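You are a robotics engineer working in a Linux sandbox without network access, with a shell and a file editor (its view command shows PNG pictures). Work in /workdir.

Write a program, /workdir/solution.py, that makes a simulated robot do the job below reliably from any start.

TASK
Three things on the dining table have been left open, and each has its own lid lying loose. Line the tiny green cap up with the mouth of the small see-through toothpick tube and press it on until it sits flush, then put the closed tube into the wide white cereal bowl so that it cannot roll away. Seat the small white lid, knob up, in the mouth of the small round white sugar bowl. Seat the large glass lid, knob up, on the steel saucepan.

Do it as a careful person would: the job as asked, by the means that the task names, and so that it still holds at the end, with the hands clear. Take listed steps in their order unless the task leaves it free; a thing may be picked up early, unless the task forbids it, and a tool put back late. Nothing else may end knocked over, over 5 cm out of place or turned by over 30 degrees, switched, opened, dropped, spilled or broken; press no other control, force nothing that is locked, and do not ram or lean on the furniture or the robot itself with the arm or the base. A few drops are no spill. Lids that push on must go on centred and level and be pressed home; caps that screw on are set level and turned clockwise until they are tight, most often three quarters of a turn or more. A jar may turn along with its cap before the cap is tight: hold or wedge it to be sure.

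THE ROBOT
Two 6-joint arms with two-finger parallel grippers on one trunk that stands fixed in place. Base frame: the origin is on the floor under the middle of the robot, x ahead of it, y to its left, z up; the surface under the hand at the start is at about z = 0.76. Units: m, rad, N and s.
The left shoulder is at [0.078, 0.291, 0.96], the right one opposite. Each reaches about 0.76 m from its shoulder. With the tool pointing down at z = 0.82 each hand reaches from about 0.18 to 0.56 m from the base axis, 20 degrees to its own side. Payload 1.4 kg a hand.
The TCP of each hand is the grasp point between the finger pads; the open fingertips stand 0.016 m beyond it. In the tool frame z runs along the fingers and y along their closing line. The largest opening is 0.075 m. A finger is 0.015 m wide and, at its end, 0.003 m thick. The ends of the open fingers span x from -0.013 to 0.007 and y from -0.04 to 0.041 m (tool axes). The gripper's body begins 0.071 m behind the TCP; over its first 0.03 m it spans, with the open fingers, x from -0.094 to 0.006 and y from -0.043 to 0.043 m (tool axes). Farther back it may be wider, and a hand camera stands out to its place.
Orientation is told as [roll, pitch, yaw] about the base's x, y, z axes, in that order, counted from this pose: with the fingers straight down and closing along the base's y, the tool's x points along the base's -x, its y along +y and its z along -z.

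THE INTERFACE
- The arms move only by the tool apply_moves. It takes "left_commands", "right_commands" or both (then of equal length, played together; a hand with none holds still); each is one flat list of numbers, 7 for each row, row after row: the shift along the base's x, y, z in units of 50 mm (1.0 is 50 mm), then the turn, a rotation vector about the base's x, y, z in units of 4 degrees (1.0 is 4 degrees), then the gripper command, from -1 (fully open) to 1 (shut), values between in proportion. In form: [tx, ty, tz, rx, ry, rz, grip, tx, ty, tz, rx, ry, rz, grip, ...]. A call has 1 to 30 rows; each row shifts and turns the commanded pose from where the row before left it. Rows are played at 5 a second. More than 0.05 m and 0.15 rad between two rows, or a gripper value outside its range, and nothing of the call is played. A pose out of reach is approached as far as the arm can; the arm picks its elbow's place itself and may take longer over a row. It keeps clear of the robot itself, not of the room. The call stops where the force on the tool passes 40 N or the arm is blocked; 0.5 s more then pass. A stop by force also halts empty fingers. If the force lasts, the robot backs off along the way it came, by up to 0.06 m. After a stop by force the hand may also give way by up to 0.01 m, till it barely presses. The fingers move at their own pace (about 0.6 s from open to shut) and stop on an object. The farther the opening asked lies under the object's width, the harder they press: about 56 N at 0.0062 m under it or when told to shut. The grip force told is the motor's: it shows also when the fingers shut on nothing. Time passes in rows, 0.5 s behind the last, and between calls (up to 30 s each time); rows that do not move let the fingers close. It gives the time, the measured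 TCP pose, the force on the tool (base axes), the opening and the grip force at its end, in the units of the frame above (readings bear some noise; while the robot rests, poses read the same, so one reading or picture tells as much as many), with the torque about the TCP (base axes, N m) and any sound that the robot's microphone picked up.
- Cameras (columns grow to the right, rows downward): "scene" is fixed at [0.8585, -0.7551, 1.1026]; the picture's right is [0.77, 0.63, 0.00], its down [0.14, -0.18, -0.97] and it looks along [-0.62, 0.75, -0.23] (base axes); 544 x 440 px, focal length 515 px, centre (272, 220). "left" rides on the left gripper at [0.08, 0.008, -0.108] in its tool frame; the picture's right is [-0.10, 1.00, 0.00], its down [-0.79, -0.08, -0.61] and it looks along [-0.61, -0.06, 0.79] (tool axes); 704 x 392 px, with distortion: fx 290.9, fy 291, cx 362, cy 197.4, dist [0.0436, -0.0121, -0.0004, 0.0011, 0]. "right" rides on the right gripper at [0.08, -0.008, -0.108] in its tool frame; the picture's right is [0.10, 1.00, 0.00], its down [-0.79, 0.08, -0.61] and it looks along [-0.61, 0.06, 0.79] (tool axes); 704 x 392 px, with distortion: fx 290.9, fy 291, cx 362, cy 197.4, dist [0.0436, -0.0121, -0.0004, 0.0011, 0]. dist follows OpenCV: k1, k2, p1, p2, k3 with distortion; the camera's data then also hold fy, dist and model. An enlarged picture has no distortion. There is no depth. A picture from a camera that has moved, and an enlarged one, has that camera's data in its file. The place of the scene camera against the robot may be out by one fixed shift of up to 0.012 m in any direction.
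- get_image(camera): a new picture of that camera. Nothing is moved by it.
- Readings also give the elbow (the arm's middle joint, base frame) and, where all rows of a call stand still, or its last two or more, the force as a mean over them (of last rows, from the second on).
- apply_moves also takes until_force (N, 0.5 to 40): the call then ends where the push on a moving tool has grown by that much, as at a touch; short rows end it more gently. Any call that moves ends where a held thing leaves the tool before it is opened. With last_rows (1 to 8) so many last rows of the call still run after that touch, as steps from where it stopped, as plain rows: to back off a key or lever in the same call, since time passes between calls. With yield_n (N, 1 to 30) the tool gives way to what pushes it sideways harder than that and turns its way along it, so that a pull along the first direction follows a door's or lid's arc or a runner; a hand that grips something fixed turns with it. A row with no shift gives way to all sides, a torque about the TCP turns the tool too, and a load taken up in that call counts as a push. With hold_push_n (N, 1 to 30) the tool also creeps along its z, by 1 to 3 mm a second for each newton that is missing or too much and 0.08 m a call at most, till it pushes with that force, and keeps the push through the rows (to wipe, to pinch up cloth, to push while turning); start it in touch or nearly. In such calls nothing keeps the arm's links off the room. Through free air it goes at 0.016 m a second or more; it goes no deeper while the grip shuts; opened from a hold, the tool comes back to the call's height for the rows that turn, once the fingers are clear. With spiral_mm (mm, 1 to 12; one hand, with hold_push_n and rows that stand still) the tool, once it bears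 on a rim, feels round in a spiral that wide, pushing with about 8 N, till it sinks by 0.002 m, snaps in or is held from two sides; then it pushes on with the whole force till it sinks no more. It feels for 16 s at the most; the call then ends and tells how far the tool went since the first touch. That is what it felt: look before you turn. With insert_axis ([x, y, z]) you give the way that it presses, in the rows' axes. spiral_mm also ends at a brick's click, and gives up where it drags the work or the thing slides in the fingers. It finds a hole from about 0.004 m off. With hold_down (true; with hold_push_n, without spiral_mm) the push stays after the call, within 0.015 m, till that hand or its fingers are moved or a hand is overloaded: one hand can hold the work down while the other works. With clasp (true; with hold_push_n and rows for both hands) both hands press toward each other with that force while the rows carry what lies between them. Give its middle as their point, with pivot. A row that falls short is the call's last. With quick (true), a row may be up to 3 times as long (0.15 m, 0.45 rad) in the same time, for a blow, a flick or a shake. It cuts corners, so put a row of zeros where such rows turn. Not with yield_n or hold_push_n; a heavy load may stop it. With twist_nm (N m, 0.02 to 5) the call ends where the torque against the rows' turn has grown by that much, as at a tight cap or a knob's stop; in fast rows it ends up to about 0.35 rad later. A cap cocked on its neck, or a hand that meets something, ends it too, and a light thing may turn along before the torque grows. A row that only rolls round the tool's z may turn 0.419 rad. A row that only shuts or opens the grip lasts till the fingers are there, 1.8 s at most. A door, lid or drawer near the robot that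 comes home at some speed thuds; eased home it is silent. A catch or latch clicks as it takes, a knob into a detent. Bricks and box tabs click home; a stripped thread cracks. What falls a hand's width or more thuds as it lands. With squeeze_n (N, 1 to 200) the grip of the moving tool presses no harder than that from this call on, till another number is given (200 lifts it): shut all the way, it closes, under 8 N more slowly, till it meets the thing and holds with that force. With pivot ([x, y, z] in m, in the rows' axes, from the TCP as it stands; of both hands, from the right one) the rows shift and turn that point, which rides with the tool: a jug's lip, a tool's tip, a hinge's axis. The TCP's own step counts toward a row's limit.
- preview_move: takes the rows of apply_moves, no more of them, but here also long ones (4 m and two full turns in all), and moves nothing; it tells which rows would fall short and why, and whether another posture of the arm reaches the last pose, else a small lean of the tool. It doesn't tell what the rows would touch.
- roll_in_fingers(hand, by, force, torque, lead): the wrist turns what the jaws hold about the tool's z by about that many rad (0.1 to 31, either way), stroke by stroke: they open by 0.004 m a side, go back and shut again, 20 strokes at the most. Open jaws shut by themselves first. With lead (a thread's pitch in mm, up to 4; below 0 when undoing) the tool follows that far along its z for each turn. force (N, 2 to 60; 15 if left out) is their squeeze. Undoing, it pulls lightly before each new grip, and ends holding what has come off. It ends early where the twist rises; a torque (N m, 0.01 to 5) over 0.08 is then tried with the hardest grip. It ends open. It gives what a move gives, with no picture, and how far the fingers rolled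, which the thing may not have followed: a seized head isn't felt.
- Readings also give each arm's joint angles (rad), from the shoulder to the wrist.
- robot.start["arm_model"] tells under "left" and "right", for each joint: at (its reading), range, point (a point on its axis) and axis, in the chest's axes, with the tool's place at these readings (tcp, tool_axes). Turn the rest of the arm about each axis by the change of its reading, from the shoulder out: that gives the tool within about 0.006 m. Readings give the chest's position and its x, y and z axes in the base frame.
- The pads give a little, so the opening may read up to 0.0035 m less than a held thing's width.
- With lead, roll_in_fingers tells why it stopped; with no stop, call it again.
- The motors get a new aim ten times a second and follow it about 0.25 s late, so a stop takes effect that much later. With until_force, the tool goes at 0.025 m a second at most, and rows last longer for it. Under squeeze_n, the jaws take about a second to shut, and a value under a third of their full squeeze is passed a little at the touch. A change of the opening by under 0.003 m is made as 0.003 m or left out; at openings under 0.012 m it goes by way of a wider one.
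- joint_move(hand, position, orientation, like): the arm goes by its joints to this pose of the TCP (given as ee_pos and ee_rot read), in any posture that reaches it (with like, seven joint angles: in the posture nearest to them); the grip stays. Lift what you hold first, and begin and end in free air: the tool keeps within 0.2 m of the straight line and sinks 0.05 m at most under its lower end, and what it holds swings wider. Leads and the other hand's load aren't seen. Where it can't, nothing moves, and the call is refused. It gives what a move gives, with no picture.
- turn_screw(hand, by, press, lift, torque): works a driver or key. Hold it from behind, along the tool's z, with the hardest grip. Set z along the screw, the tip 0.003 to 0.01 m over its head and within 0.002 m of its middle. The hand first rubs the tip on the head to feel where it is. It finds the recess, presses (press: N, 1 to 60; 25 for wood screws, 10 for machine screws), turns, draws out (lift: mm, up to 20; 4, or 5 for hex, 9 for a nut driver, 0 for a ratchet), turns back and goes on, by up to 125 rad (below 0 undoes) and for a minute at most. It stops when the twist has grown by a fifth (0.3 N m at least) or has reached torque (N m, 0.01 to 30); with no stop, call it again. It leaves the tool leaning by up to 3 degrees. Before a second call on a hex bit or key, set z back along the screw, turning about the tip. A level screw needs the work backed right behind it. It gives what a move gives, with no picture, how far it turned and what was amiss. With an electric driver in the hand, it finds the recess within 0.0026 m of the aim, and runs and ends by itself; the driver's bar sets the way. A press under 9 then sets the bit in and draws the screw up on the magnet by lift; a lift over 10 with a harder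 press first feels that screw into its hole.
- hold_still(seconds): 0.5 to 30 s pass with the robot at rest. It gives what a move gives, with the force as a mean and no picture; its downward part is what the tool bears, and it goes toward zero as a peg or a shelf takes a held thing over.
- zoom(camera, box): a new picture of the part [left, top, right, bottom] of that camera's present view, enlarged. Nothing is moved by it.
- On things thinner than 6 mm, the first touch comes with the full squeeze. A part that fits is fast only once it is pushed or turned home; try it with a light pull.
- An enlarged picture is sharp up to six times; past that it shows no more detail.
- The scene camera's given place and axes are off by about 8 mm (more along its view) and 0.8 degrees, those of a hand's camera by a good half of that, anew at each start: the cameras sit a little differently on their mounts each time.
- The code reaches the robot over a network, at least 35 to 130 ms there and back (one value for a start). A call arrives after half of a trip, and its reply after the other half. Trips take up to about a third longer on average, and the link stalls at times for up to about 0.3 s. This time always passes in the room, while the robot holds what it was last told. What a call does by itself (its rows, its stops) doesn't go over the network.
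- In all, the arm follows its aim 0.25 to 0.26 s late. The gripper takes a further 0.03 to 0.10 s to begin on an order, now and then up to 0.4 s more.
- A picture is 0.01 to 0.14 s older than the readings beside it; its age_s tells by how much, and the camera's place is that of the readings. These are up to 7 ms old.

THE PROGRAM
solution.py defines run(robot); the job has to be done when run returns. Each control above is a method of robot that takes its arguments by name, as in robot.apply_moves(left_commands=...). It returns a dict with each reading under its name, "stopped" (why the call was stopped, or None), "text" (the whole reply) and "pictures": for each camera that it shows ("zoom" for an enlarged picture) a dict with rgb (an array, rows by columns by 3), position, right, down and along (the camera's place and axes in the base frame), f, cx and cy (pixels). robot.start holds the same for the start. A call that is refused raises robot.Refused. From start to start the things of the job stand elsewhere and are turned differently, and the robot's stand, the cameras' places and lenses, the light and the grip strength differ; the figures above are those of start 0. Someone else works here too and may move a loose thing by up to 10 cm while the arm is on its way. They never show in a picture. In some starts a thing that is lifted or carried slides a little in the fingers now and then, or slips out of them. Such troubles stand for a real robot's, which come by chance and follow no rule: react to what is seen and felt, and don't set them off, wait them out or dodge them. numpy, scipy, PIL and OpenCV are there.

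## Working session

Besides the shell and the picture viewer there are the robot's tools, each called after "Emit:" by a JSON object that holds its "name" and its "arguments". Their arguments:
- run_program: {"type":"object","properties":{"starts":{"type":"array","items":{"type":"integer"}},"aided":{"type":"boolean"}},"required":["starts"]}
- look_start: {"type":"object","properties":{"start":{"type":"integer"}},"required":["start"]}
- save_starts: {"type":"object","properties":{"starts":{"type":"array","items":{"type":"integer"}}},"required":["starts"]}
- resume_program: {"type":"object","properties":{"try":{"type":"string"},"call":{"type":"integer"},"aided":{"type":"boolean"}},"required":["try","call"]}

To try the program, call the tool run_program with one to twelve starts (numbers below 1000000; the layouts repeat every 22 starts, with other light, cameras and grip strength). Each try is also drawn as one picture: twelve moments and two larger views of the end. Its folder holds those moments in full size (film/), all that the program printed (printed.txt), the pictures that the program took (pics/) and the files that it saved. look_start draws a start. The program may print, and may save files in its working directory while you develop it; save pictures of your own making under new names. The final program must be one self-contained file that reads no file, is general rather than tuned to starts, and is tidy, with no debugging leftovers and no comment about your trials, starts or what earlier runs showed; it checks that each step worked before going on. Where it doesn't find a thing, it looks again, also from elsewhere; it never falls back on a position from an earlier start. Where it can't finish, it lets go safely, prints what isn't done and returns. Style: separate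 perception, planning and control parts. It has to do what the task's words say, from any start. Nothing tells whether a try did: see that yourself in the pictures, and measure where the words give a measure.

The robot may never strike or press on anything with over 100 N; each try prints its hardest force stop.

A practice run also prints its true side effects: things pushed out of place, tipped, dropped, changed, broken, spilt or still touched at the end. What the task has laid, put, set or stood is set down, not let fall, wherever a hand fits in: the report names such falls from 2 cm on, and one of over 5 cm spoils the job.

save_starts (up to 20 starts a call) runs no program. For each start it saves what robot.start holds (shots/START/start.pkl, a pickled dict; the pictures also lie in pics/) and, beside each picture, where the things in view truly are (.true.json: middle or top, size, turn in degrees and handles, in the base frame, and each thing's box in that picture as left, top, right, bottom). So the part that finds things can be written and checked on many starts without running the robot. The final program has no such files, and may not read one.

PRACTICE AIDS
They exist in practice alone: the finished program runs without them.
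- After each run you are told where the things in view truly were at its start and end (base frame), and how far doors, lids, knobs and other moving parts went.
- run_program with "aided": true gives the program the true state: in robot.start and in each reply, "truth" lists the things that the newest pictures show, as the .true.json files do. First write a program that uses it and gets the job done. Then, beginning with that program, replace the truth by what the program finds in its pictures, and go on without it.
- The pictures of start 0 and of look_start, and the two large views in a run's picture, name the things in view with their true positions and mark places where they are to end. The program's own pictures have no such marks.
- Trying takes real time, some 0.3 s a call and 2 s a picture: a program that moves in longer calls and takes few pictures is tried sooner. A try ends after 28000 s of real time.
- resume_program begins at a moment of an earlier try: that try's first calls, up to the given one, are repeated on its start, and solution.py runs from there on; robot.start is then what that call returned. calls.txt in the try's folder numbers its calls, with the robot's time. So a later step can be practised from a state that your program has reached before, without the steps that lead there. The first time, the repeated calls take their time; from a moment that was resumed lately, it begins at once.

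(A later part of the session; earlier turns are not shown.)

View /workdir/v/glass_end.png

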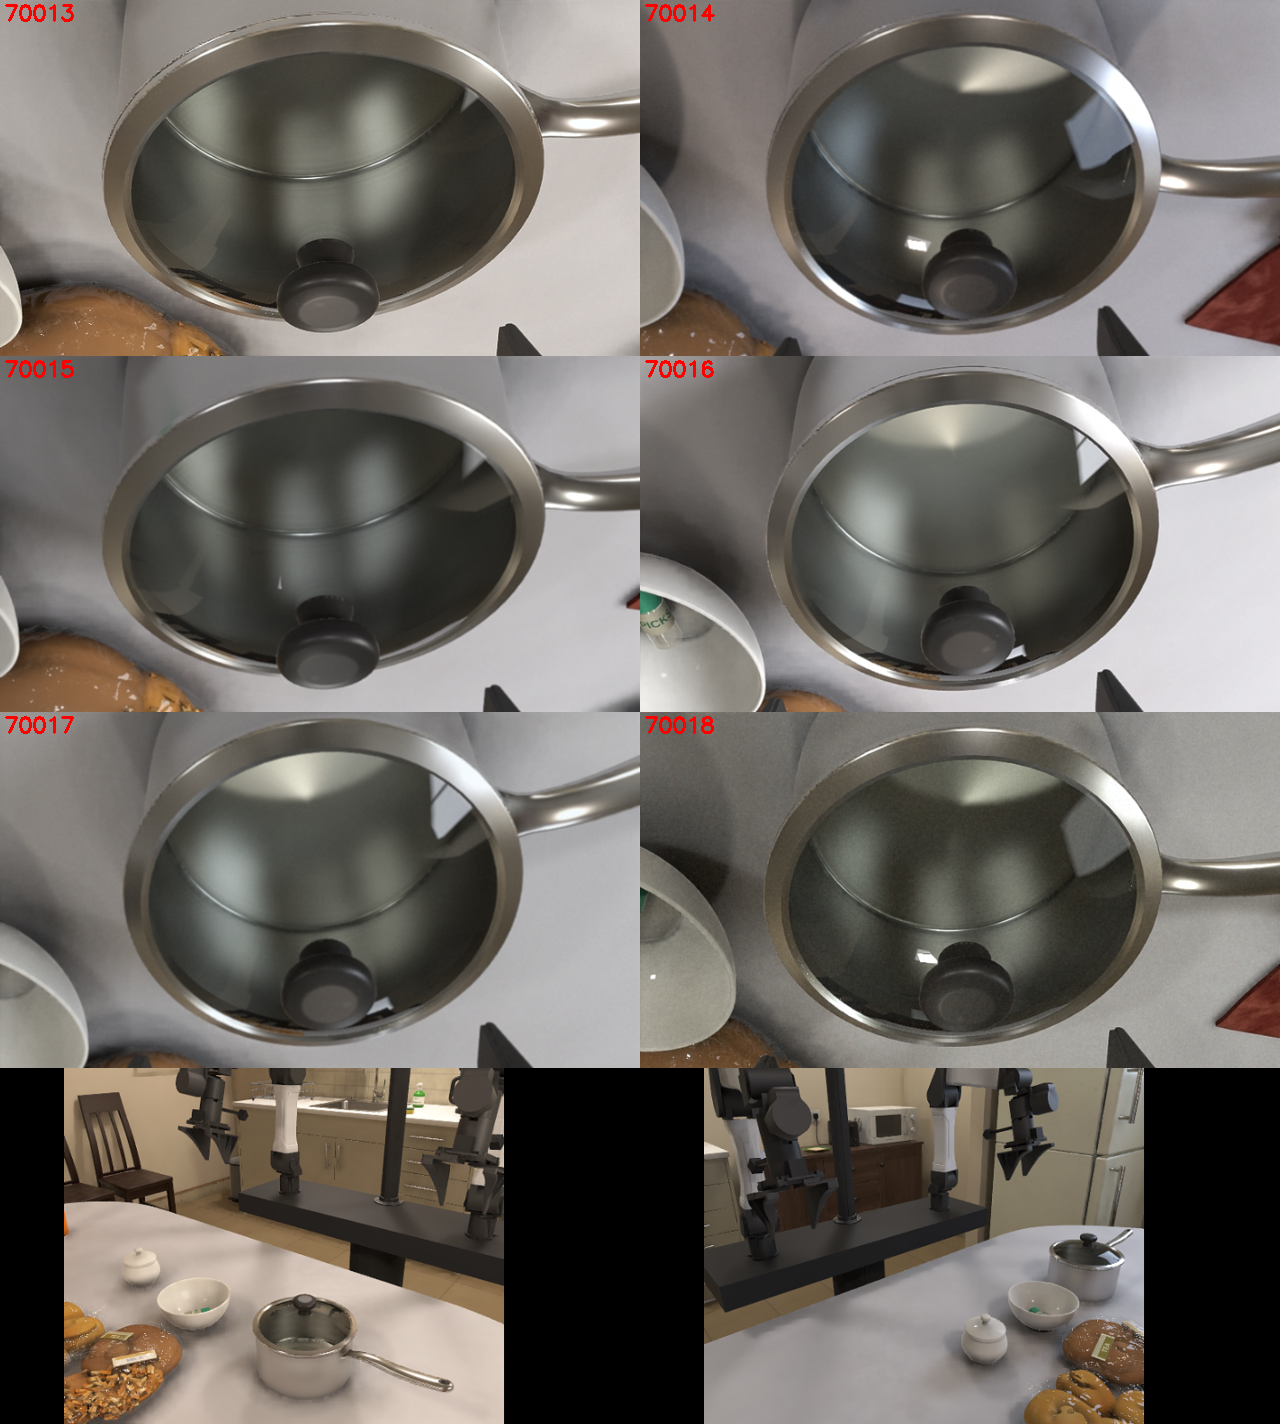

